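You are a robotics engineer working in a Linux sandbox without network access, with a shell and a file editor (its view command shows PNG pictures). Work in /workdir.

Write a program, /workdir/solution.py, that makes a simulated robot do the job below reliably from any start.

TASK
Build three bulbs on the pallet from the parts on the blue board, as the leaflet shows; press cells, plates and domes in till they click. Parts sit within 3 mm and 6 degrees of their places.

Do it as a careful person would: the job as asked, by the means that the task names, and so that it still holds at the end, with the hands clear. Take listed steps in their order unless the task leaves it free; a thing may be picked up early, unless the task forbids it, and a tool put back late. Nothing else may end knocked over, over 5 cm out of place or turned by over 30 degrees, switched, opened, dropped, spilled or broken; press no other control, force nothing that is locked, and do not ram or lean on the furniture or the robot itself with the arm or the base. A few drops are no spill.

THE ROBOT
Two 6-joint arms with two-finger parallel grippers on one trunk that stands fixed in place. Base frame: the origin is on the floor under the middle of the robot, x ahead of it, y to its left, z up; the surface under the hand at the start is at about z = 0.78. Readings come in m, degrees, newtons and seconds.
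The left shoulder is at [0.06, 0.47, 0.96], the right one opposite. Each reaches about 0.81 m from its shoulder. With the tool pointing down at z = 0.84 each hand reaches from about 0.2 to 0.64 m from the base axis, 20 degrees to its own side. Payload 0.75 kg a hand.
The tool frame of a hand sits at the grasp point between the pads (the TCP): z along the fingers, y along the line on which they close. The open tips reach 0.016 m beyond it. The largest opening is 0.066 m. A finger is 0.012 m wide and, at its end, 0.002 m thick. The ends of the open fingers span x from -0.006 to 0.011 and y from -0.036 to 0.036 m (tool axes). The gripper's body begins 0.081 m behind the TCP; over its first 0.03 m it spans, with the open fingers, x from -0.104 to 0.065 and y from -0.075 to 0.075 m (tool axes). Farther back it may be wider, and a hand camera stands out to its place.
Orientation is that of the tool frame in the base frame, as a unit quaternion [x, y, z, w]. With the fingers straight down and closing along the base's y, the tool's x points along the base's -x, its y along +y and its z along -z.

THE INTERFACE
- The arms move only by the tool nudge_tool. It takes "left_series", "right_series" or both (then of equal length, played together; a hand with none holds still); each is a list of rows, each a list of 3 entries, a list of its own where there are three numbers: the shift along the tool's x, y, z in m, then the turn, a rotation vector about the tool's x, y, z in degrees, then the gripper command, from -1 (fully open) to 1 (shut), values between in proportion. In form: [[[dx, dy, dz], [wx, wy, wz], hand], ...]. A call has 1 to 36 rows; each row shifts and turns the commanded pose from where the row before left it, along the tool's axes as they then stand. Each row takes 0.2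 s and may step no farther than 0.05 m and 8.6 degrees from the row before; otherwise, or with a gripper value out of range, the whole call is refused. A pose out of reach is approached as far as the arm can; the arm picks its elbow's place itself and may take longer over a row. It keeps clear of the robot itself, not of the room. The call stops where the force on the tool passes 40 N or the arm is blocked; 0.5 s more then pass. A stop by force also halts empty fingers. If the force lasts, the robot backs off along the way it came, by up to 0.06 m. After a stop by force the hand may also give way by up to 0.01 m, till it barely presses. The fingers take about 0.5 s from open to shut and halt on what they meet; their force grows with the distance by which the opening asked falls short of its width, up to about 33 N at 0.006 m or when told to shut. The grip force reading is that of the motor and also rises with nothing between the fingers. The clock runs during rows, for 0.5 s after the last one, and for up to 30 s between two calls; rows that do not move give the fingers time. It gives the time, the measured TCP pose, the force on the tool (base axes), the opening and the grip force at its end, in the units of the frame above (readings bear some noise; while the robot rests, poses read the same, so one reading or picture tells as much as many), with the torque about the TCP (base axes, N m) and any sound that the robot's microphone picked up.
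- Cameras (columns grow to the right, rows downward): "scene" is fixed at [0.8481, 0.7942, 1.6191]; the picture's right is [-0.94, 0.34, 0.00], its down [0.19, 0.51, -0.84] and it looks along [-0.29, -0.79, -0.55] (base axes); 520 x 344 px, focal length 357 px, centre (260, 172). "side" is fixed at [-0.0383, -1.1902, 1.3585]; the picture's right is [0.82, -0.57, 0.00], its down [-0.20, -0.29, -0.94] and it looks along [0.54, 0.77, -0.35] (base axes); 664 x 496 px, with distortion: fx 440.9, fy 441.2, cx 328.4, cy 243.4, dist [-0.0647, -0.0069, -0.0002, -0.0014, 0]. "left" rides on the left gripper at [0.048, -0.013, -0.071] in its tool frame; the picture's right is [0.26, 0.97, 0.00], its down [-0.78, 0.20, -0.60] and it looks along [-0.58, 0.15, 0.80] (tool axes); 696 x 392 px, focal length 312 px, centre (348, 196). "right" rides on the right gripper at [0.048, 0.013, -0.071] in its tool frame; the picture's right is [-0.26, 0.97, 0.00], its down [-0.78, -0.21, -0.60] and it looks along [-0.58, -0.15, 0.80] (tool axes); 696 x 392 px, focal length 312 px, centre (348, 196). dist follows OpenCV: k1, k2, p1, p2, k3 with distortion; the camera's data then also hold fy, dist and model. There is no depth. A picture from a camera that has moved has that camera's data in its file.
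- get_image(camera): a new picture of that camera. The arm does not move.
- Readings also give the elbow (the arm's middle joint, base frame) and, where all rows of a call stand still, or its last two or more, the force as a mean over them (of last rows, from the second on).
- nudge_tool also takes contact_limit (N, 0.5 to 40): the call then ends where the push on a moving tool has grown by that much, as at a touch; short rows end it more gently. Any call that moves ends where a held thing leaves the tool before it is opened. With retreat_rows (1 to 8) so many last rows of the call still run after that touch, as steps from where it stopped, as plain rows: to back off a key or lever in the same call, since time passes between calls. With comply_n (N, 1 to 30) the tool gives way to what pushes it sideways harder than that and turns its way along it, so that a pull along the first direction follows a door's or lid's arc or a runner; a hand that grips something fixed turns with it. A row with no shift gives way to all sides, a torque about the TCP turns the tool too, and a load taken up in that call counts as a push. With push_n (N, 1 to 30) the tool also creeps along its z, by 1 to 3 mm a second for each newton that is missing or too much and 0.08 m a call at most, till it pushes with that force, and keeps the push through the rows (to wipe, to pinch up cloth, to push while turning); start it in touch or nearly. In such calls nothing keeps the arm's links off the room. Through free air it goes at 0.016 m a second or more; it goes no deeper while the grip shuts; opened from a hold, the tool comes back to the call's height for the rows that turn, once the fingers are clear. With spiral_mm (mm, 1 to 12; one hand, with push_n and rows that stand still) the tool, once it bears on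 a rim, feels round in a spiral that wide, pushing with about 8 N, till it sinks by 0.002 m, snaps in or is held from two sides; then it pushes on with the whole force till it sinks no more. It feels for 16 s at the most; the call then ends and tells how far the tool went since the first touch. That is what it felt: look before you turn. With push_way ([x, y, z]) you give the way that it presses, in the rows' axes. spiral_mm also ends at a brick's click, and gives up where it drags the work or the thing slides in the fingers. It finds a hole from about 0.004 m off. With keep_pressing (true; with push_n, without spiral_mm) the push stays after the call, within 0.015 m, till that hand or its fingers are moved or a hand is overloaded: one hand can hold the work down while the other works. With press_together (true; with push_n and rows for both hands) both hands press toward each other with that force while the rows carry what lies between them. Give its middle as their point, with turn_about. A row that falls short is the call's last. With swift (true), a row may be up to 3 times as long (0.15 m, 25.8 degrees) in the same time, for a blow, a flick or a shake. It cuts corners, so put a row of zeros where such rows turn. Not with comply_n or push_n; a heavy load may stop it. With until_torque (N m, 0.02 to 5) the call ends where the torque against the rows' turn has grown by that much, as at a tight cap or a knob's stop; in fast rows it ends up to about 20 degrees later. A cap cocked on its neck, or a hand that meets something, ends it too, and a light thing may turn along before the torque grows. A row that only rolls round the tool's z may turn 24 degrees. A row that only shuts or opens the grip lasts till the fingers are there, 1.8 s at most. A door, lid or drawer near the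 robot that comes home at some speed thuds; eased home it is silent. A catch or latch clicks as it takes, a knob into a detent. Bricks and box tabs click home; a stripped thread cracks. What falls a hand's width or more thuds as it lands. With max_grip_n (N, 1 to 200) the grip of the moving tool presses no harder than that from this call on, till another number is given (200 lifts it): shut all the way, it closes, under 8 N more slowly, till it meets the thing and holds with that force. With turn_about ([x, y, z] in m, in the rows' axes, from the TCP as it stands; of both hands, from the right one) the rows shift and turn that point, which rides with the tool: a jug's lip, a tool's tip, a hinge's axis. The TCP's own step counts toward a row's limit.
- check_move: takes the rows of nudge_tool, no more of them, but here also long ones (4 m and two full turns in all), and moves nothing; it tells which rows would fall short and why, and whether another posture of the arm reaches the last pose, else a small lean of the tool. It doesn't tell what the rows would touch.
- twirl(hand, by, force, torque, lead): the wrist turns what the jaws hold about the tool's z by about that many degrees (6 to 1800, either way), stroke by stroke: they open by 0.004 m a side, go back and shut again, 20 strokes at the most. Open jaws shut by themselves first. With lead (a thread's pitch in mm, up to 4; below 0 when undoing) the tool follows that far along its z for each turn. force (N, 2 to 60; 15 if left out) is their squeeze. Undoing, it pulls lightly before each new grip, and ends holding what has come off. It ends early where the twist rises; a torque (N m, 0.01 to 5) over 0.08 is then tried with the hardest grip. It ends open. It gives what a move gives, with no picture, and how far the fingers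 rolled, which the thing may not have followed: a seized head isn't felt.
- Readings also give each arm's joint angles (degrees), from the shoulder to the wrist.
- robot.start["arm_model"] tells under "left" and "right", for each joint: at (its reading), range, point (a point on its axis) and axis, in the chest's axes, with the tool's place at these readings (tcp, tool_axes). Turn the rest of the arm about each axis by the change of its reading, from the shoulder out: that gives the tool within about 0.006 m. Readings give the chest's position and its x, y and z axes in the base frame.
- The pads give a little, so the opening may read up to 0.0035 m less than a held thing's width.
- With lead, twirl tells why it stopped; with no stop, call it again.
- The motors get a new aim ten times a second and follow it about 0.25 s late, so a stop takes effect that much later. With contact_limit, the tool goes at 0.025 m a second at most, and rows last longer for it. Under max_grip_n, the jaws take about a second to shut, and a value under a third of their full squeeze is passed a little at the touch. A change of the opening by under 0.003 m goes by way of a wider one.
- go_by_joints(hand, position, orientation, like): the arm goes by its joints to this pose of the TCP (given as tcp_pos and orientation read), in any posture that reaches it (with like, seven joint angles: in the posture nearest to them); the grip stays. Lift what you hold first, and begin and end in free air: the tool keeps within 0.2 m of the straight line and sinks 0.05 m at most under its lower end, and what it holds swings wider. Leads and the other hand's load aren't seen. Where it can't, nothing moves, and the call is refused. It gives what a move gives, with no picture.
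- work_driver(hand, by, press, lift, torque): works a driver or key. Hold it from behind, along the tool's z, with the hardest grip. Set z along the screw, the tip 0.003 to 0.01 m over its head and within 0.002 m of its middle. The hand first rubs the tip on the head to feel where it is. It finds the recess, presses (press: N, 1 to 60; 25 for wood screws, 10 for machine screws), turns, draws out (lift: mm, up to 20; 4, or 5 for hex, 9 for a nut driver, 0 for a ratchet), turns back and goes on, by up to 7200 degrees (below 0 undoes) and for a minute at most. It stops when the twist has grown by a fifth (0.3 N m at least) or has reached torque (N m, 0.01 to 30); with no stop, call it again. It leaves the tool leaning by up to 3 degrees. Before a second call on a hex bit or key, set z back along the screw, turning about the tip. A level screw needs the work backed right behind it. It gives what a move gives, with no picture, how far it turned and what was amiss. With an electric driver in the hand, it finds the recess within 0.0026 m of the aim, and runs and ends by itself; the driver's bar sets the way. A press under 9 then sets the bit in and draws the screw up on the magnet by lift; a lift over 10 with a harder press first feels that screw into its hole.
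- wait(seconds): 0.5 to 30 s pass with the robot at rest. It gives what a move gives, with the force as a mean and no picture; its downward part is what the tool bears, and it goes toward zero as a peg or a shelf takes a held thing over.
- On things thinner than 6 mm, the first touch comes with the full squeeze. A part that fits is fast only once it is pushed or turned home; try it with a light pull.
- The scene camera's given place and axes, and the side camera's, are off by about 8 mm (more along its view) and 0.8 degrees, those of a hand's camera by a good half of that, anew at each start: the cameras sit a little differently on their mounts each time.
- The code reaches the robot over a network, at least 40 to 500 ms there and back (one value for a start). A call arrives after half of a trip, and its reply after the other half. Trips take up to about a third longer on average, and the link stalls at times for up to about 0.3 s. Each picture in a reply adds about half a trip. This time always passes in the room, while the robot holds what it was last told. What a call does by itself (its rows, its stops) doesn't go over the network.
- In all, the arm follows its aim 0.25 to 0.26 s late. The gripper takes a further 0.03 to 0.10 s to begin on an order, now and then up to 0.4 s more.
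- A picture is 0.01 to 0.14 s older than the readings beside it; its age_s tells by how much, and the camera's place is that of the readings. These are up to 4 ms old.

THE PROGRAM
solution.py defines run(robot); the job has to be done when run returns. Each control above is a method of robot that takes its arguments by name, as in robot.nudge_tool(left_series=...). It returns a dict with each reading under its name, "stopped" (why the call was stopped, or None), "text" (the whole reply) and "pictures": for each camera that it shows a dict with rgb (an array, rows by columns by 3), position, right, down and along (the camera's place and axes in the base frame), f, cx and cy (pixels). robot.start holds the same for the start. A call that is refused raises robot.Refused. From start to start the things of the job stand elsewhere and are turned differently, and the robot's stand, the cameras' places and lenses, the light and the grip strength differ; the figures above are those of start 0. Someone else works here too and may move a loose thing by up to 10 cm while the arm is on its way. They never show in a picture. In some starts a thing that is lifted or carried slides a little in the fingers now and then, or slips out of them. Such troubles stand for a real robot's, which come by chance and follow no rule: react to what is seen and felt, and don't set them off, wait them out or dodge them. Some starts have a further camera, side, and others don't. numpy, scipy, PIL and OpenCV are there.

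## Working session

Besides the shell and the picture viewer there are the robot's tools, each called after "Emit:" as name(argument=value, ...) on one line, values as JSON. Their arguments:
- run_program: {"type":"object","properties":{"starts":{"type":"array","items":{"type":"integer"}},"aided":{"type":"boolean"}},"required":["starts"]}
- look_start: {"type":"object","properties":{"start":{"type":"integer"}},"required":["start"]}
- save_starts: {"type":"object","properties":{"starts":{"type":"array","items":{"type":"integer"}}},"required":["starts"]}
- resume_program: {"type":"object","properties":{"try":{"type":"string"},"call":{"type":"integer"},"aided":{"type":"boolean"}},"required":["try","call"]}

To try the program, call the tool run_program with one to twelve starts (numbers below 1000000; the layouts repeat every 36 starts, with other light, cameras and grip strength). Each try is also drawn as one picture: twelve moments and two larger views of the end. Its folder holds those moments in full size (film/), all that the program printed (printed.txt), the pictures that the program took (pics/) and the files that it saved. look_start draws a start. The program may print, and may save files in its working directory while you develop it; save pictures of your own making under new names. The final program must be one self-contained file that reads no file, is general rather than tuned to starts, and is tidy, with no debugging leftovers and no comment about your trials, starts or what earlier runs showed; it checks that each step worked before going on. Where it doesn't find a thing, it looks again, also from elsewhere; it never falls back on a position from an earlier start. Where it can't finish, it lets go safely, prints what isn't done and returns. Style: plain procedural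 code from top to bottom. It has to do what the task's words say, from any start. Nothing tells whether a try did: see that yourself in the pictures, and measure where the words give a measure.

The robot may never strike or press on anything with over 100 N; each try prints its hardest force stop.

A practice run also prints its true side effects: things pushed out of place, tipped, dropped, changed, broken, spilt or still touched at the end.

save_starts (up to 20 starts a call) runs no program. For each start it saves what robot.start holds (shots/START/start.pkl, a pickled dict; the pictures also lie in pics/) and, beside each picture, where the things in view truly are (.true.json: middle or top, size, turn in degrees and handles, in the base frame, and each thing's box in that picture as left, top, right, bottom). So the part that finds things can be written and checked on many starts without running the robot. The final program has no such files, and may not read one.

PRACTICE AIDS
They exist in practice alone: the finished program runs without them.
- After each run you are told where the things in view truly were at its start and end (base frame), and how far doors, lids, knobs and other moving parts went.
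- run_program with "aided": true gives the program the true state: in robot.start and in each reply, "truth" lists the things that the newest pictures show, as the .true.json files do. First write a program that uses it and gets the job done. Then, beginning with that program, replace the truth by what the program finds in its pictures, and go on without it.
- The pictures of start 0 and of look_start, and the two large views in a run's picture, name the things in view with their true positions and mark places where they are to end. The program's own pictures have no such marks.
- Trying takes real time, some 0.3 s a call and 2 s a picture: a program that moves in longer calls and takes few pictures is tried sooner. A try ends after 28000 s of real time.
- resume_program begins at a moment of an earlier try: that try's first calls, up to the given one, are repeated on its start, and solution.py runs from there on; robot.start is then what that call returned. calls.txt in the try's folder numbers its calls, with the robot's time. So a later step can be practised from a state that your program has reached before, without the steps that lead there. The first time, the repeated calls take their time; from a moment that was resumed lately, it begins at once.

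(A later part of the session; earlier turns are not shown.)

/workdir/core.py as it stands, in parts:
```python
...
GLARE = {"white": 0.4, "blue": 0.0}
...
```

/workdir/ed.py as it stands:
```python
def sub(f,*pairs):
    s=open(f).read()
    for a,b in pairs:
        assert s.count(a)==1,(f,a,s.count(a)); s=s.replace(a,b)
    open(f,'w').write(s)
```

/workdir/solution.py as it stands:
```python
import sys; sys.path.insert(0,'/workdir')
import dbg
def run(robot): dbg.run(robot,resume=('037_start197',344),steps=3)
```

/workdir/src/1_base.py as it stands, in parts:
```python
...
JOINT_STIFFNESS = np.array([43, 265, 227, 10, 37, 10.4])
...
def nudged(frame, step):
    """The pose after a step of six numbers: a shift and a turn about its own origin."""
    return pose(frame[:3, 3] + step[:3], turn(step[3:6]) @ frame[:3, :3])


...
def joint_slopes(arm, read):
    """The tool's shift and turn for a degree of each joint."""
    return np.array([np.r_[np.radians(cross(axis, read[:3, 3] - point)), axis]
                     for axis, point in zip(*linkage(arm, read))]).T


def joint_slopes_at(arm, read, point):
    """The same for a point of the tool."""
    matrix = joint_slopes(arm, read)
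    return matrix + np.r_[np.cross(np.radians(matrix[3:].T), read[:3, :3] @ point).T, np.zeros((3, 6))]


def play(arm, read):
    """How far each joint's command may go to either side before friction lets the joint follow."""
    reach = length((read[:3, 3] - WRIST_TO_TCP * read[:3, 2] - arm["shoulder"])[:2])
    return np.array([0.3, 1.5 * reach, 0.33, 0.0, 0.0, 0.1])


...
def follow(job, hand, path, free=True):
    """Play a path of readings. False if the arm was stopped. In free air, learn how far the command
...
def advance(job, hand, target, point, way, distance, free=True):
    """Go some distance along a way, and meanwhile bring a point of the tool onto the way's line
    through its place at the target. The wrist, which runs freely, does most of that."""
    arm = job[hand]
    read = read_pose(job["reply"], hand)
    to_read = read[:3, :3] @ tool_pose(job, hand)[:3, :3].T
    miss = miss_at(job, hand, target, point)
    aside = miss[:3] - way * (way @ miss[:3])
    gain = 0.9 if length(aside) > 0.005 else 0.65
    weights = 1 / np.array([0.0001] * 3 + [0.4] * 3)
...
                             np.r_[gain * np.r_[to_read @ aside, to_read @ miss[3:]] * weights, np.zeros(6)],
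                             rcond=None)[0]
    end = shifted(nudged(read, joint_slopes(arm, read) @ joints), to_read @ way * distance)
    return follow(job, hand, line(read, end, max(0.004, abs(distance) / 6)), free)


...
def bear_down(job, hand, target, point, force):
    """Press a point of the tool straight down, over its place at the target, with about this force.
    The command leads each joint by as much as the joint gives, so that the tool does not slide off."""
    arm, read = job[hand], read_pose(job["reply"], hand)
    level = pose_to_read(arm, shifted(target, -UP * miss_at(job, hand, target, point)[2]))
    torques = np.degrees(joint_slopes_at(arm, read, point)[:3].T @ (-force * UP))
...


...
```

```bash
cd /workdir && python3 - <<'E'
from ed import sub
sub('src/1_base.py',('''    joints = np.linalg.lstsq(np.r_[joint_slopes_at(arm, read, point) * weights[:, None], np.diag(play(arm, read) / 0.07)],
                             np.r_[gain * np.r_[to_read @ aside, to_read @ miss[3:]] * weights, np.zeros(6)],
                             rcond=None)[0]''','''    matrix = np.r_[joint_slopes_at(arm, read, point) * weights[:, None], np.diag(play(arm, read) / 0.07)]
    wanted = np.r_[gain * np.r_[to_read @ aside, to_read @ miss[3:]] * weights, np.zeros(6)]
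    joints = np.linalg.lstsq(matrix, wanted, rcond=None)[0]'''),
('''    return follow(job, hand, [nudged(level, joint_slopes(arm, read) @ np.degrees(torques / JOINT_STIFFNESS))] * 2, False)''',
'''    deeper = nudged(level, joint_slopes(arm, read) @ np.degrees(torques / JOINT_STIFFNESS))
    return follow(job, hand, [deeper, deeper], free=False)'''))
E
./build.sh; python3 lint.py; python3 fake.py 037_start198:$(ls runs/037_start198/ | grep ck_ | sed 's/ck_//;s/.pkl//' | sort -n | head -1) 2>&1 | tail -3; cp core.py solution.py; cp core.py v/final_a.py; python3 -c "
for l in (25,28,30,32,35,0,9,11,14,6,33): print(l,[n for n in range(204,260) if n%36==l])"
```

```text
unused [] dups []
move UNDEFINED {'targets', 'pace'}
All three bulbs are built.
306
343
25 [205, 241]
28 [208, 244]
30 [210, 246]
32 [212, 248]
35 [215, 251]
0 [216, 252]
9 [225]
11 [227]
14 [230]
6 [222, 258]
33 [213, 249]
```

Emit:
run_program(starts=[205,208,210,212,215,216,225,227,230,222,213], aided=false)

```text
start 205: the program ran to its end; ended at 1718 s after 765 calls; force stops 0; side effects: none; picture: runs/040_start205/film.png
truly, at the start (base frame, m): white housing middle [0.437, 0.06, 0.824], turned -90.0 degrees; white housing middle [0.569, 0.155, 0.816], turned 52.0 degrees; white housing middle [0.341, 0.114, 0.824], turned 13.0 degrees; wired cell middle [0.436, 0.201, 0.825], turned 117.0 degrees; light plate middle [0.276, -0.17, 0.801], turned 116.0 degrees; opal dome middle [0.531, -0.43, 0.8], turned -1.0 degrees; wired cell middle [0.343, -0.026, 0.825], turned 43.0 degrees; light plate middle [0.305, -0.28, 0.804], turned -20.0 degrees; opal dome middle [0.415, -0.561, 0.804], turned 132.0 degrees; wired cell middle [0.356, -0.148, 0.825], turned -64.0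 degrees; light plate middle [0.332, -0.373, 0.803], turned -85.0 degrees; opal dome middle [0.32, -0.478, 0.815], turned -90.0 degrees; bulb pallet middle [0.433, -0.15, 0.816], turned -90.0 degrees; blue kit board middle [0.375, -0.15, 0.796], turned -90.0 degrees; bulb leaflet middle [0.615, -0.155, 0.913], turned -90.0 degrees
truly, at the end (base frame, m): white housing middle [0.433, -0.246, 0.849], turned -143.0 degrees; white housing middle [0.432, -0.056, 0.849], turned 53.0 degrees; white housing middle [0.433, -0.15, 0.849], turned 26.0 degrees; wired cell middle [0.432, -0.055, 0.84], turned 137.0 degrees; light plate middle [0.433, -0.246, 0.886], turned 26.0 degrees; opal dome middle [0.432, -0.056, 0.903], turned 76.0 degrees; wired cell middle [0.433, -0.149, 0.84], turned 54.0 degrees; light plate middle [0.433, -0.15, 0.886], turned 0.0 degrees; opal dome middle [0.433, -0.15, 0.903], turned -138.0 degrees; wired cell middle [0.433, -0.247, 0.84], turned -100.0 degrees; light plate middle [0.432, -0.056, 0.886], turned -47.0 degrees; opal dome middle [0.433, -0.246, 0.903], turned -61.0 degrees; battery middle [0.288, -0.78, 0.793], turned -4.0 degrees; blue kit board middle [0.375, -0.15, 0.796], turned -90.0 degrees; green press button middle [0.646, -0.491, 0.857], slid to -0.0 (shut 0.0, open 0.005); driver board middle [0.362, -0.782, 0.786], turned to -0.0 degrees (shut 0.0, open 170.0)
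truly, parts that move: green press button slides from 0 (shut) to 5 (open) mm: -0 at the start, -0 to -0 on the way, -0 at the end; driver board turns from 0 (shut) to 170 (open) degrees: -0 at the start, -0 to -0 on the way, -0 at the end; press ram slides from 0 (shut) to 105 (open) mm: 0 at the start, 0 to 0 on the way, 0 at the end; driver board turns from 0 (shut) to 170 (open) degrees: -0 at the start, -0 to -0 on the way, -0 at the end; driver board turns from 0 (shut) to 170 (open) degrees: -0 at the start, -0 to -0 on the way, -0 at the end; battery lead turns from 0 (shut) to 110 (open) degrees: -0 at the start, -0 to -0 on the way, 0 at the end; battery lead turns from 0 (shut) to 110 (open) degrees: 0 at the start, 0 to 0 on the way, 0 at the end; battery lead turns from 0 (shut) to 110 (open) degrees: 0 at the start, 0 to 0 on the way, 0 at the end
All three bulbs are built.

start 208: the program ran to its end; ended at 954 s after 482 calls; force stops 0; side effects: none; picture: runs/040_start208/film.png
truly, at the start (base frame, m): white housing middle [0.507, 0.181, 0.824], turned 175.0 degrees; white housing middle [0.555, 0.386, 0.816], turned -25.0 degrees; white housing middle [0.369, 0.165, 0.824], turned 25.0 degrees; wired cell middle [0.529, 0.252, 0.825], turned -61.0 degrees; light plate middle [0.383, -0.078, 0.802], turned 166.0 degrees; opal dome middle [0.411, -0.478, 0.8], turned -32.0 degrees; wired cell middle [0.323, 0.288, 0.825], turned 79.0 degrees; light plate middle [0.505, -0.239, 0.805], turned 1.0 degrees; opal dome middle [0.567, -0.384, 0.805], turned 141.0 degrees; wired cell middle [0.389, -0.167, 0.825], turned -53.0 degrees; light plate middle [0.38, -0.291, 0.802], turned -140.0 degrees; opal dome middle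 [0.37, -0.378, 0.815], turned -90.0 degrees; blue kit board middle [0.425, -0.05, 0.796], turned -90.0 degrees; bulb pallet middle [0.483, -0.05, 0.816], turned -90.0 degrees; bulb leaflet middle [0.667, 0.008, 0.913], turned -92.0 degrees
truly, at the end (base frame, m): white housing middle [0.483, -0.05, 0.849], turned 130.0 degrees; white housing middle [0.482, 0.045, 0.849], turned -27.0 degrees; white housing middle [0.483, -0.146, 0.849], turned 18.0 degrees; wired cell middle [0.484, 0.045, 0.84], turned -9.0 degrees; light plate middle [0.483, -0.05, 0.886], turned -173.0 degrees; opal dome middle [0.483, -0.05, 0.903], turned -62.0 degrees; wired cell middle [0.482, -0.049, 0.84], turned 129.0 degrees; light plate middle [0.482, 0.045, 0.886], turned -18.0 degrees; opal dome middle [0.482, 0.045, 0.903], turned -118.0 degrees; wired cell middle [0.484, -0.145, 0.84], turned 27.0 degrees; light plate middle [0.483, -0.146, 0.886], turned -69.0 degrees; opal dome middle [0.483, -0.146, 0.903], turned -20.0 degrees; battery middle [0.338, -0.68, 0.793], turned -4.0 degrees; driver board middle [0.359, -0.7, 0.786], turned to -0.0 degrees (shut 0.0, open 170.0); driver board middle [0.412, -0.682, 0.786], turned to -0.0 degrees (shut 0.0, open 170.0); battery middle [0.437, -0.704, 0.793], turned 174.0 degrees
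truly, parts that move: driver board turns from 0 (shut) to 170 (open) degrees: -0 at the start, -0 to -0 on the way, -0 at the end; driver board turns from 0 (shut) to 170 (open) degrees: -0 at the start, -0 to -0 on the way, -0 at the end; driver board turns from 0 (shut) to 170 (open) degrees: -0 at the start, -0 to -0 on the way, -0 at the end; green press button slides from 0 (shut) to 5 (open) mm: -0 at the start, -0 to -0 on the way, -0 at the end; press ram slides from 0 (shut) to 105 (open) mm: 0 at the start, 0 to 0 on the way, 0 at the end; battery lead turns from 0 (shut) to 110 (open) degrees: 0 at the start, 0 to 0 on the way, -0 at the end
All three bulbs are built.

start 210: the program ran to its end; ended at 837 s after 451 calls; force stops 0; side effects: none; picture: runs/040_start210/film.png
truly, at the start (base frame, m): white housing middle [0.625, 0.272, 0.816], turned 164.0 degrees; white housing middle [0.462, 0.285, 0.824], turned -103.0 degrees; white housing middle [0.327, 0.3, 0.824], turned 81.0 degrees; wired cell middle [0.377, 0.193, 0.825], turned -34.0 degrees; light plate middle [0.437, -0.239, 0.799], turned -74.0 degrees; opal dome middle [0.354, -0.421, 0.8], turned 178.0 degrees; wired cell middle [0.331, -0.172, 0.825], turned -179.0 degrees; light plate middle [0.348, -0.035, 0.804], turned 94.0 degrees; opal dome middle [0.491, -0.412, 0.804], turned -53.0 degrees; wired cell middle [0.308, 0.127, 0.825], turned 59.0 degrees; light plate middle [0.542, -0.262, 0.795], turned 98.0 degrees; opal dome middle [0.37, -0.328, 0.815], turned -90.0 degrees; blue kit board middle [0.425, 0.0, 0.796], turned -90.0 degrees; bulb pallet middle [0.483, 0.0, 0.816], turned -90.0 degrees; bulb leaflet middle [0.675, 0.0, 0.913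], turned -90.0 degrees
truly, at the end (base frame, m): white housing middle [0.484, 0.0, 0.849], turned 157.0 degrees; white housing middle [0.483, -0.096, 0.849], turned -112.0 degrees; white housing middle [0.482, 0.095, 0.849], turned 124.0 degrees; wired cell middle [0.483, 0.094, 0.84], turned -52.0 degrees; light plate middle [0.484, 0.0, 0.886], turned 26.0 degrees; opal dome middle [0.484, 0.0, 0.903], turned 149.0 degrees; wired cell middle [0.482, -0.097, 0.84], turned -149.0 degrees; light plate middle [0.482, 0.095, 0.886], turned 115.0 degrees; opal dome middle [0.482, 0.095, 0.903], turned 53.0 degrees; wired cell middle [0.483, 0.0, 0.84], turned 139.0 degrees; light plate middle [0.483, -0.096, 0.886], turned 82.0 degrees; opal dome middle [0.483, -0.096, 0.903], turned -119.0 degrees; battery middle [0.338, -0.63, 0.793], turned -4.0 degrees; driver board middle [0.359, -0.65, 0.786], turned to -0.0 degrees (shut 0.0, open 170.0); driver board middle [0.412, -0.632, 0.786], turned to -0.0 degrees (shut 0.0, open 170.0); battery middle [0.437, -0.654, 0.793], turned 174.0 degrees
truly, parts that move: driver board turns from 0 (shut) to 170 (open) degrees: -0 at the start, -0 to -0 on the way, -0 at the end; driver board turns from 0 (shut) to 170 (open) degrees: -0 at the start, -0 to -0 on the way, -0 at the end; driver board turns from 0 (shut) to 170 (open) degrees: -0 at the start, -0 to -0 on the way, -0 at the end; green press button slides from 0 (shut) to 5 (open) mm: -0 at the start, -0 to -0 on the way, -0 at the end; press ram slides from 0 (shut) to 105 (open) mm: 0 at the start, 0 to 0 on the way, 0 at the end; driver board turns from 0 (shut) to 170 (open) degrees: -0 at the start, -0 to -0 on the way, -0 at the end; battery lead turns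 from 0 (shut) to 110 (open) degrees: 0 at the start, 0 to 0 on the way, 0 at the end; driver board turns from 0 (shut) to 170 (open) degrees: 0 at the start, 0 to 0 on the way, 0 at the end
All three bulbs are built.

start 212: the program ran to its end; ended at 881 s after 327 calls; force stops 0; side effects: none; picture: runs/040_start212/film.png
truly, at the start (base frame, m): white housing middle [0.537, -0.04, 0.824], turned -90.0 degrees; white housing middle [0.61, 0.051, 0.816], turned -72.0 degrees; white housing middle [0.368, -0.2, 0.824], turned 16.0 degrees; wired cell middle [0.342, -0.031, 0.817], turned -103.0 degrees; light plate middle [0.405, -0.285, 0.804], turned -90.0 degrees; opal dome middle [0.49, -0.511, 0.808], turned -53.0 degrees; wired cell middle [0.432, 0.106, 0.825], turned -147.0 degrees; light plate middle [0.369, -0.441, 0.795], turned -103.0 degrees; opal dome middle [0.508, -0.671, 0.8], turned -114.0 degrees; wired cell middle [0.464, -0.066, 0.825], turned -129.0 degrees; light plate middle [0.387, -0.523, 0.795], turned 177.0 degrees; opal dome middle [0.603, -0.628, 0.805], turned -93.0 degrees; blue kit board middle [0.475, -0.25, 0.796], turned -90.0 degrees; bulb pallet middle [0.533, -0.25, 0.816], turned -90.0 degrees; bulb leaflet middle [0.725, -0.25, 0.913], turned -90.0 degrees
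truly, at the end (base frame, m): white housing middle [0.533, -0.156, 0.849], turned -103.0 degrees; white housing middle [0.707, 0.015, 0.803], turned -98.0 degrees; white housing middle [0.533, -0.346, 0.849], turned -14.0 degrees; wired cell middle [0.342, -0.031, 0.817], turned -103.0 degrees; light plate middle [0.405, -0.285, 0.804], turned -90.0 degrees; opal dome middle [0.49, -0.511, 0.808], turned -53.0 degrees; wired cell middle [0.432, 0.106, 0.825], turned -147.0 degrees; light plate middle [0.369, -0.441, 0.795], turned -103.0 degrees; opal dome middle [0.508, -0.671, 0.8], turned -114.0 degrees; wired cell middle [0.464, -0.066, 0.825], turned -129.0 degrees; light plate middle [0.387, -0.523, 0.795], turned 177.0 degrees; opal dome middle [0.603, -0.628, 0.805], turned -93.0 degrees; blue kit board middle [0.475, -0.25, 0.796], turned -90.0 degrees; bulb pallet middle [0.533, -0.25, 0.816], turned -90.0 degrees
truly, parts that move: green press button slides from 0 (shut) to 5 (open) mm: -0 at the start, -0 to -0 on the way, -0 at the end; battery lead turns from 0 (shut) to 110 (open) degrees: -0 at the start, -0 to -0 on the way, -0 at the end; driver board turns from 0 (shut) to 170 (open) degrees: -0 at the start, -0 to -0 on the way, -0 at the end; driver board turns from 0 (shut) to 170 (open) degrees: -0 at the start, -0 to -0 on the way, -0 at the end; driver board turns from 0 (shut) to 170 (open) degrees: -0 at the start, -0 to -0 on the way, -0 at the end; press ram slides from 0 (shut) to 105 (open) mm: 0 at the start, 0 to 0 on the way, 0 at the end
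Not done: bulb 2 has no housing clicked in; bulb 1 has no cell clicked in; bulb 2 has no cell clicked in; bulb 3 has no cell clicked in; bulb 1 has no plate clicked in; bulb 2 has no plate clicked in; bulb 3 has no plate clicked in; bulb 1 has no dome clicked in; bulb 2 has no dome clicked in; bulb 3 has no dome clicked in

start 215: the program ran to its end; ended at 735 s after 409 calls; force stops 0; side effects: none; picture: runs/040_start215/film.png
truly, at the start (base frame, m): white housing middle [0.44, 0.083, 0.824], turned 125.0 degrees; white housing middle [0.543, 0.157, 0.824], turned -166.0 degrees; white housing middle [0.321, 0.12, 0.824], turned -15.0 degrees; wired cell middle [0.403, 0.161, 0.825], turned 152.0 degrees; light plate middle [0.511, -0.426, 0.805], turned -167.0 degrees; opal dome middle [0.34, -0.582, 0.809], turned -26.0 degrees; wired cell middle [0.312, -0.023, 0.825], turned -99.0 degrees; light plate middle [0.312, -0.329, 0.798], turned -66.0 degrees; opal dome middle [0.369, -0.45, 0.813], turned -142.0 degrees; wired cell middle [0.473, -0.035, 0.825], turned -95.0 degrees; light plate middle [0.481, -0.607, 0.792], turned -167.0 degrees; opal dome middle [0.578, -0.555, 0.802], turned -75.0 degrees; blue kit board middle [0.425, -0.2, 0.796], turned -90.0 degrees; bulb pallet middle [0.483, -0.2, 0.816], turned -90.0 degrees; bulb leaflet middle [0.675, -0.2, 0.913], turned -90.0 degrees
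truly, at the end (base frame, m): white housing middle [0.482, -0.2, 0.849], turned 127.0 degrees; white housing middle [0.483, -0.295, 0.849], turned 132.0 degrees; white housing middle [0.483, -0.104, 0.849], turned -36.0 degrees; wired cell middle [0.484, -0.103, 0.84], turned 56.0 degrees; light plate middle [0.482, -0.2, 0.886], turned -101.0 degrees; opal dome middle [0.482, -0.2, 0.903], turned 83.0 degrees; wired cell middle [0.481, -0.201, 0.84], turned -143.0 degrees; light plate middle [0.483, -0.295, 0.886], turned -100.0 degrees; opal dome middle [0.483, -0.295, 0.903], turned -110.0 degrees; wired cell middle [0.482, -0.296, 0.84], turned -150.0 degrees; light plate middle [0.483, -0.104, 0.886], turned -76.0 degrees; opal dome middle [0.483, -0.104, 0.903], turned -35.0 degrees; blue kit board middle [0.425, -0.2, 0.796], turned -90.0 degrees; bulb pallet middle [0.483, -0.2, 0.816], turned -90.0 degrees
truly, parts that move: green press button slides from 0 (shut) to 5 (open) mm: -0 at the start, -0 to -0 on the way, -0 at the end; press ram slides from 0 (shut) to 105 (open) mm: 0 at the start, 0 to 0 on the way, 0 at the end; driver board turns from 0 (shut) to 170 (open) degrees: -0 at the start, -0 to -0 on the way, -0 at the end; driver board turns from 0 (shut) to 170 (open) degrees: -0 at the start, -0 to -0 on the way, -0 at the end; battery lead turns from 0 (shut) to 110 (open) degrees: 0 at the start, 0 to 0 on the way, -0 at the end; driver board turns from 0 (shut) to 170 (open) degrees: -0 at the start, -0 to -0 on the way, -0 at the end
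All three bulbs are built.

start 216: the program ran to its end; ended at 708 s after 408 calls; force stops 0; side effects: none; picture: runs/040_start216/film.png
truly, at the start (base frame, m): white housing middle [0.437, 0.06, 0.824], turned -90.0 degrees; white housing middle [0.55, 0.288, 0.816], turned -24.0 degrees; white housing middle [0.281, 0.158, 0.824], turned -33.0 degrees; wired cell middle [0.337, 0.035, 0.825], turned -16.0 degrees; light plate middle [0.273, -0.126, 0.795], turned 72.0 degrees; opal dome middle [0.437, -0.36, 0.815], turned -90.0 degrees; wired cell middle [0.285, 0.066, 0.825], turned -5.0 degrees; light plate middle [0.296, -0.277, 0.804], turned 16.0 degrees; opal dome middle [0.457, -0.531, 0.809], turned -35.0 degrees; wired cell middle [0.347, -0.08, 0.825], turned 59.0 degrees; light plate middle [0.305, -0.375, 0.804], turned 50.0 degrees; opal dome middle [0.293, -0.568, 0.8], turned 93.0 degrees; bulb pallet middle [0.433, -0.15, 0.816], turned -90.0 degrees; blue kit board middle [0.375, -0.15, 0.796], turned -90.0 degrees; bulb leaflet middle [0.612, -0.159, 0.913], turned -91.0 degrees
truly, at the end (base frame, m): white housing middle [0.432, -0.245, 0.849], turned -128.0 degrees; white housing middle [0.433, -0.056, 0.849], turned -83.0 degrees; white housing middle [0.432, -0.15, 0.849], turned -29.0 degrees; wired cell middle [0.433, -0.149, 0.84], turned 29.0 degrees; light plate middle [0.433, -0.056, 0.886], turned 99.0 degrees; opal dome middle [0.432, -0.15, 0.903], turned -100.0 degrees; light plate middle [0.432, -0.245, 0.886], turned 16.0 degrees; opal dome middle [0.433, -0.056, 0.903], turned 85.0 degrees; wired cell middle [0.433, -0.244, 0.84], turned 30.0 degrees; light plate middle [0.432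, -0.15, 0.886], turned 70.0 degrees; opal dome middle [0.432, -0.245, 0.903], turned 164.0 degrees; battery middle [0.288, -0.78, 0.793], turned -4.0 degrees; driver board middle [0.362, -0.782, 0.786], turned to -0.0 degrees (shut 0.0, open 170.0); driver board middle [0.309, -0.8, 0.786], turned to -0.0 degrees (shut 0.0, open 170.0)
truly, parts that move: green press button slides from 0 (shut) to 5 (open) mm: -0 at the start, -0 to -0 on the way, -0 at the end; driver board turns from 0 (shut) to 170 (open) degrees: -0 at the start, -0 to -0 on the way, -0 at the end; press ram slides from 0 (shut) to 105 (open) mm: 0 at the start, 0 to 0 on the way, 0 at the end; driver board turns from 0 (shut) to 170 (open) degrees: -0 at the start, -0 to -0 on the way, -0 at the end; driver board turns from 0 (shut) to 170 (open) degrees: -0 at the start, -0 to -0 on the way, -0 at the end; battery lead turns from 0 (shut) to 110 (open) degrees: 0 at the start, 0 to 0 on the way, 0 at the end; battery lead turns from 0 (shut) to 110 (open) degrees: -0 at the start, -0 to -0 on the way, -0 at the end; battery lead turns from 0 (shut) to 110 (open) degrees: 0 at the start, 0 to 0 on the way, 0 at the end
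All three bulbs are built.

start 225: the program ran to its end; ended at 872 s after 400 calls; force stops 0; side effects: none; picture: runs/040_start225/film.png
truly, at the start (base frame, m): white housing middle [0.437, 0.06, 0.824], turned -90.0 degrees; white housing middle [0.431, 0.205, 0.824], turned -62.0 degrees; white housing middle [0.32, 0.135, 0.824], turned -10.0 degrees; wired cell middle [0.28, -0.122, 0.825], turned 175.0 degrees; light plate middle [0.305, -0.185, 0.804], turned -90.0 degrees; opal dome middle [0.386, -0.422, 0.808], turned 94.0 degrees; wired cell middle [0.243, 0.148, 0.817], turned -109.0 degrees; light plate middle [0.339, -0.266, 0.801], turned 88.0 degrees; opal dome middle [0.503, -0.488, 0.807], turned 157.0 degrees; wired cell middle [0.263, -0.022, 0.825], turned -27.0 degrees; light plate middle [0.274, -0.386, 0.801], turned 78.0 degrees; opal dome middle [0.371, -0.522, 0.808], turned -153.0 degrees; bulb pallet middle [0.433, -0.15, 0.816], turned -90.0 degrees; blue kit board middle [0.375, -0.15, 0.796], turned -90.0 degrees; bulb leaflet middle [0.614, -0.162, 0.913], turned -91.0 degrees
truly, at the end (base frame, m): white housing middle [0.434, -0.245, 0.849], turned -130.0 degrees; white housing middle [0.433, -0.055, 0.849], turned -34.0 degrees; white housing middle [0.434, -0.15, 0.849], turned -7.0 degrees; wired cell middle [0.433, -0.151, 0.84], turned -145.0 degrees; light plate middle [0.434, -0.15, 0.886], turned -80.0 degrees; opal dome middle [0.434, -0.245, 0.903], turned 113.0 degrees; light plate middle [0.433, -0.055, 0.886], turned 120.0 degrees; opal dome middle [0.433, -0.055, 0.903], turned -153.0 degrees; wired cell middle [0.435, -0.244, 0.84], turned 24.0 degrees; light plate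 middle [0.434, -0.245, 0.886], turned 108.0 degrees; opal dome middle [0.434, -0.15, 0.903], turned -103.0 degrees; blue kit board middle [0.375, -0.15, 0.796], turned -90.0 degrees; green press button middle [0.646, -0.491, 0.857], slid to -0.0 (shut 0.0, open 0.005); battery middle [0.288, -0.78, 0.793], turned -4.0 degrees; bulb pallet middle [0.433, -0.15, 0.816], turned -90.0 degrees
truly, parts that move: green press button slides from 0 (shut) to 5 (open) mm: -0 at the start, -0 to -0 on the way, -0 at the end; driver board turns from 0 (shut) to 170 (open) degrees: -0 at the start, -0 to -0 on the way, -0 at the end; press ram slides from 0 (shut) to 105 (open) mm: 0 at the start, 0 to 0 on the way, 0 at the end; driver board turns from 0 (shut) to 170 (open) degrees: -0 at the start, -0 to -0 on the way, -0 at the end; driver board turns from 0 (shut) to 170 (open) degrees: -0 at the start, -0 to -0 on the way, -0 at the end; battery lead turns from 0 (shut) to 110 (open) degrees: 0 at the start, 0 to 0 on the way, 0 at the end; battery lead turns from 0 (shut) to 110 (open) degrees: -0 at the start, -0 to -0 on the way, -0 at the end; battery lead turns from 0 (shut) to 110 (open) degrees: 0 at the start, 0 to 0 on the way, 0 at the end
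All three bulbs are built.

start 227: the program ran to its end; ended at 987 s after 493 calls; force stops 0; side effects: none; picture: runs/040_start227/film.png
truly, at the start (base frame, m): white housing middle [0.568, -0.035, 0.824], turned -15.0 degrees; white housing middle [0.464, 0.095, 0.824], turned 119.0 degrees; white housing middle [0.367, -0.006, 0.824], turned 74.0 degrees; wired cell middle [0.677, 0.151, 0.817], turned 88.0 degrees; light plate middle [0.447, -0.291, 0.8], turned 179.0 degrees; opal dome middle [0.568, -0.515, 0.812], turned 59.0 degrees; wired cell middle [0.489, -0.06, 0.825], turned -172.0 degrees; light plate middle [0.441, -0.414, 0.795], turned -25.0 degrees; opal dome middle [0.572, -0.625, 0.807], turned 157.0 degrees; wired cell middle [0.491, -0.002, 0.825], turned 4.0 degrees; light plate middle [0.465, -0.567, 0.801], turned 118.0 degrees; opal dome middle [0.468, -0.674, 0.8], turned -98.0 degrees; blue kit board middle [0.475, -0.25, 0.796], turned -90.0 degrees; bulb pallet middle [0.533, -0.25, 0.816], turned -90.0 degrees
truly, at the end (base frame, m): white housing middle [0.533, -0.155, 0.849], turned -12.0 degrees; white housing middle [0.532, -0.346, 0.849], turned 52.0 degrees; white housing middle [0.532, -0.251, 0.849], turned 48.0 degrees; wired cell middle [0.531, -0.345, 0.84], turned 149.0 degrees; light plate middle [0.532, -0.251, 0.886], turned -150.0 degrees; opal dome middle [0.532, -0.251, 0.903], turned 108.0 degrees; wired cell middle [0.532, -0.155, 0.84], turned -156.0 degrees; light plate middle [0.532, -0.346, 0.886], turned -20.0 degrees; opal dome middle [0.533, -0.155, 0.903], turned -122.0 degrees; wired cell middle [0.534, -0.25, 0.84], turned 34.0 degrees; light plate middle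 [0.533, -0.155, 0.886], turned 138.0 degrees; opal dome middle [0.532, -0.346, 0.903], turned -48.0 degrees; blue kit board middle [0.475, -0.25, 0.796], turned -90.0 degrees; bulb pallet middle [0.533, -0.25, 0.816], turned -90.0 degrees
truly, parts that move: green press button slides from 0 (shut) to 5 (open) mm: -0 at the start, -0 to -0 on the way, -0 at the end; press ram slides from 0 (shut) to 105 (open) mm: 0 at the start, 0 to 0 on the way, 0 at the end; driver board turns from 0 (shut) to 170 (open) degrees: -0 at the start, -0 to -0 on the way, -0 at the end; driver board turns from 0 (shut) to 170 (open) degrees: -0 at the start, -0 to -0 on the way, -0 at the end; battery lead turns from 0 (shut) to 110 (open) degrees: 0 at the start, 0 to 0 on the way, -0 at the end; driver board turns from 0 (shut) to 170 (open) degrees: -0 at the start, -0 to -0 on the way, -0 at the end
All three bulbs are built.

start 230: the program ran to its end; ended at 1145 s after 600 calls; force stops 0; side effects: none; picture: runs/040_start230/film.png
truly, at the start (base frame, m): white housing middle [0.537, 0.01, 0.824], turned -90.0 degrees; white housing middle [0.501, 0.162, 0.824], turned 72.0 degrees; white housing middle [0.392, 0.091, 0.824], turned -30.0 degrees; wired cell middle [0.429, -0.111, 0.825], turned -2.0 degrees; light plate middle [0.44, -0.243, 0.801], turned 80.0 degrees; opal dome middle [0.537, -0.41, 0.815], turned -90.0 degrees; wired cell middle [0.455, -0.006, 0.825], turned -162.0 degrees; light plate middle [0.417, -0.329, 0.804], turned -171.0 degrees; opal dome middle [0.605, -0.541, 0.806], turned 127.0 degrees; wired cell middle [0.341, 0.002, 0.817], turned -89.0 degrees; light plate middle [0.4, -0.494, 0.802], turned 148.0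 degrees; opal dome middle [0.485, -0.625, 0.8], turned 64.0 degrees; blue kit board middle [0.475, -0.2, 0.796], turned -90.0 degrees; bulb pallet middle [0.533, -0.2, 0.816], turned -90.0 degrees; bulb leaflet middle [0.714, -0.209, 0.913], turned -90.0 degrees
truly, at the end (base frame, m): white housing middle [0.532, -0.295, 0.849], turned -86.0 degrees; white housing middle [0.533, -0.2, 0.849], turned 39.0 degrees; white housing middle [0.532, -0.105, 0.849], turned -51.0 degrees; wired cell middle [0.532, -0.297, 0.84], turned -112.0 degrees; light plate middle [0.532, -0.105, 0.886], turned 131.0 degrees; opal dome middle [0.533, -0.2, 0.903], turned -90.0 degrees; wired cell middle [0.531, -0.106, 0.84], turned -149.0 degrees; light plate middle [0.532, -0.295, 0.886], turned 180.0 degrees; opal dome middle [0.532, -0.105, 0.903], turned 172.0 degrees; wired cell middle [0.532, -0.201, 0.84], turned -141.0 degrees; light plate middle [0.533, -0.2, 0.886], turned 86.0 degrees; opal dome middle [0.532, -0.295, 0.903], turned 104.0 degrees
truly, parts that move: green press button slides from 0 (shut) to 5 (open) mm: -0 at the start, -0 to -0 on the way, -0 at the end; press ram slides from 0 (shut) to 105 (open) mm: 0 at the start, 0 to 0 on the way, 0 at the end; battery lead turns from 0 (shut) to 110 (open) degrees: -0 at the start, -0 to -0 on the way, -0 at the end; driver board turns from 0 (shut) to 170 (open) degrees: -0 at the start, -0 to -0 on the way, -0 at the end; driver board turns from 0 (shut) to 170 (open) degrees: -0 at the start, -0 to -0 on the way, -0 at the end; driver board turns from 0 (shut) to 170 (open) degrees: -0 at the start, -0 to -0 on the way, -0 at the end; battery lead turns from 0 (shut) to 110 (open) degrees: -0 at the start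, -0 to -0 on the way, -0 at the end; battery lead turns from 0 (shut) to 110 (open) degrees: 0 at the start, 0 to 0 on the way, 0 at the end
All three bulbs are built.

start 222: the program ran to its end; ended at 1548 s after 724 calls; force stops 0; side effects: none; picture: runs/040_start222/film.png
truly, at the start (base frame, m): white housing middle [0.467, 0.035, 0.824], turned 173.0 degrees; white housing middle [0.509, 0.229, 0.816], turned 135.0 degrees; white housing middle [0.29, 0.117, 0.824], turned 114.0 degrees; wired cell middle [0.348, 0.24, 0.817], turned -109.0 degrees; light plate middle [0.281, -0.16, 0.801], turned 76.0 degrees; opal dome middle [0.37, -0.37, 0.808], turned -80.0 degrees; wired cell middle [0.548, 0.097, 0.79], turned -24.0 degrees; light plate middle [0.305, -0.28, 0.804], turned -20.0 degrees; opal dome middle [0.358, -0.548, 0.805], turned -177.0 degrees; wired cell middle [0.369, 0.134, 0.825], turned 121.0 degrees; light plate middle [0.516, -0.427, 0.792], turned 93.0 degrees; opal dome middle [0.265, -0.393, 0.812], turned 1.0 degrees; bulb pallet middle [0.433, -0.15, 0.816], turned -90.0 degrees; blue kit board middle [0.375, -0.15, 0.796], turned -90.0 degrees; bulb leaflet middle [0.625, -0.15, 0.913], turned -90.0 degrees
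truly, at the end (base frame, m): white housing middle [0.248, -0.473, 0.808], turned -154.0 degrees; white housing middle [0.432, -0.054, 0.849], turned 143.0 degrees; white housing middle [0.432, -0.15, 0.849], turned 114.0 degrees; wired cell middle [0.433, -0.055, 0.84], turned -59.0 degrees; light plate middle [0.28, -0.16, 0.801], turned 76.0 degrees; opal dome middle [0.37, -0.37, 0.808], turned -80.0 degrees; wired cell middle [0.226, -0.434, 0.794], turned 37.0 degrees; light plate middle [0.305, -0.28, 0.804], turned -20.0 degrees; opal dome middle [0.358, -0.549, 0.805], turned -177.0 degrees; wired cell middle [0.431, -0.149, 0.84], turned 122.0 degrees; light plate middle [0.517, -0.427, 0.792], turned 93.0 degrees; opal dome middle [0.262, -0.374, 0.811], turned 11.0 degrees; battery middle [0.288, -0.78, 0.793], turned -4.0 degrees; driver board middle [0.362, -0.782, 0.786], turned to -0.0 degrees (shut 0.0, open 170.0); driver board middle [0.309, -0.8, 0.786], turned to -0.0 degrees (shut 0.0, open 170.0); green press button middle [0.646, -0.491, 0.857], slid to -0.0 (shut 0.0, open 0.005)
truly, parts that move: green press button slides from 0 (shut) to 5 (open) mm: -0 at the start, -0 to -0 on the way, -0 at the end; driver board turns from 0 (shut) to 170 (open) degrees: -0 at the start, -0 to -0 on the way, -0 at the end; press ram slides from 0 (shut) to 105 (open) mm: 0 at the start, 0 to 0 on the way, 0 at the end; driver board turns from 0 (shut) to 170 (open) degrees: -0 at the start, -0 to -0 on the way, -0 at the end; driver board turns from 0 (shut) to 170 (open) degrees: -0 at the start, -0 to -0 on the way, -0 at the end; battery lead turns from 0 (shut) to 110 (open) degrees: -0 at the start, -0 to -0 on the way, -0 at the end
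Not done: bulb 3 has no cell clicked in; bulb 1 has no plate clicked in; bulb 2 has no plate clicked in; bulb 3 has no plate clicked in; bulb 1 has no dome clicked in; bulb 2 has no dome clicked in; bulb 3 has no dome clicked in

start 213: the program ran to its end; ended at 961 s after 481 calls; force stops 0; side effects: none; picture: runs/040_start213/film.png
truly, at the start (base frame, m): white housing middle [0.537, -0.04, 0.824], turned -90.0 degrees; white housing middle [0.585, 0.097, 0.824], turned -82.0 degrees; white housing middle [0.418, -0.003, 0.824], turned -26.0 degrees; wired cell middle [0.447, -0.353, 0.825], turned 165.0 degrees; light plate middle [0.405, -0.285, 0.804], turned -90.0 degrees; opal dome middle [0.626, -0.507, 0.804], turned 89.0 degrees; wired cell middle [0.331, -0.263, 0.817], turned 175.0 degrees; light plate middle [0.368, -0.374, 0.8], turned -12.0 degrees; opal dome middle [0.578, -0.633, 0.805], turned 141.0 degrees; wired cell middle [0.44, 0.093, 0.825], turned 70.0 degrees; light plate middle [0.405, -0.475, 0.804], turned 50.0 degrees; opal dome middle [0.433, -0.644, 0.806], turned 27.0 degrees; blue kit board middle [0.475, -0.25, 0.796], turned -90.0 degrees; bulb pallet middle [0.533, -0.25, 0.816], turned -90.0 degrees; bulb leaflet middle [0.715, -0.236, 0.913], turned -90.0 degrees
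truly, at the end (base frame, m): white housing middle [0.533, -0.155, 0.849], turned -98.0 degrees; white housing middle [0.532, -0.345, 0.849], turned -129.0 degrees; white housing middle [0.533, -0.251, 0.849], turned 159.0 degrees; wired cell middle [0.532, -0.251, 0.84], turned -155.0 degrees; light plate middle [0.533, -0.155, 0.886], turned -50.0 degrees; opal dome middle [0.533, -0.155, 0.903], turned 119.0 degrees; wired cell middle [0.531, -0.345, 0.84], turned -175.0 degrees; light plate middle [0.533, -0.251, 0.886], turned 129.0 degrees; opal dome middle [0.533, -0.251, 0.903], turned -169.0 degrees; wired cell middle [0.534, -0.154, 0.84], turned 41.0 degrees; light plate middle [0.532, -0.345, 0.886], turned 80.0 degrees; opal dome middle [0.532, -0.345, 0.903], turned 107.0 degrees; blue kit board middle [0.475, -0.25, 0.796], turned -90.0 degrees
truly, parts that move: green press button slides from 0 (shut) to 5 (open) mm: -0 at the start, -0 to -0 on the way, -0 at the end; press ram slides from 0 (shut) to 105 (open) mm: 0 at the start, 0 to 0 on the way, 0 at the end; driver board turns from 0 (shut) to 170 (open) degrees: -0 at the start, -0 to -0 on the way, -0 at the end; driver board turns from 0 (shut) to 170 (open) degrees: -0 at the start, -0 to -0 on the way, -0 at the end; battery lead turns from 0 (shut) to 110 (open) degrees: 0 at the start, 0 to 0 on the way, -0 at the end; driver board turns from 0 (shut) to 170 (open) degrees: -0 at the start, -0 to -0 on the way, -0 at the end
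All three bulbs are built.
```

```bash
cd /workdir
cmp solution.py v/final_a.py; ls runs/040_start212 runs/040_start222; grep -n -iE "heard|left the tool|stopped|reach" runs/040_start212/calls.txt | head -30; head -5 runs/040_start212/calls.txt | cut -c1-250
```

```text
runs/040_start212:
calls.txt
film
film.png
pics
printed.txt
solution.py

runs/040_start222:
calls.txt
film
film.png
pics
printed.txt
solution.py
1 4.3 s nudge_tool
2 9.0 s nudge_tool
3 9.5 s get_image
4 12.8 s nudge_tool
5 13.3 s get_image
```

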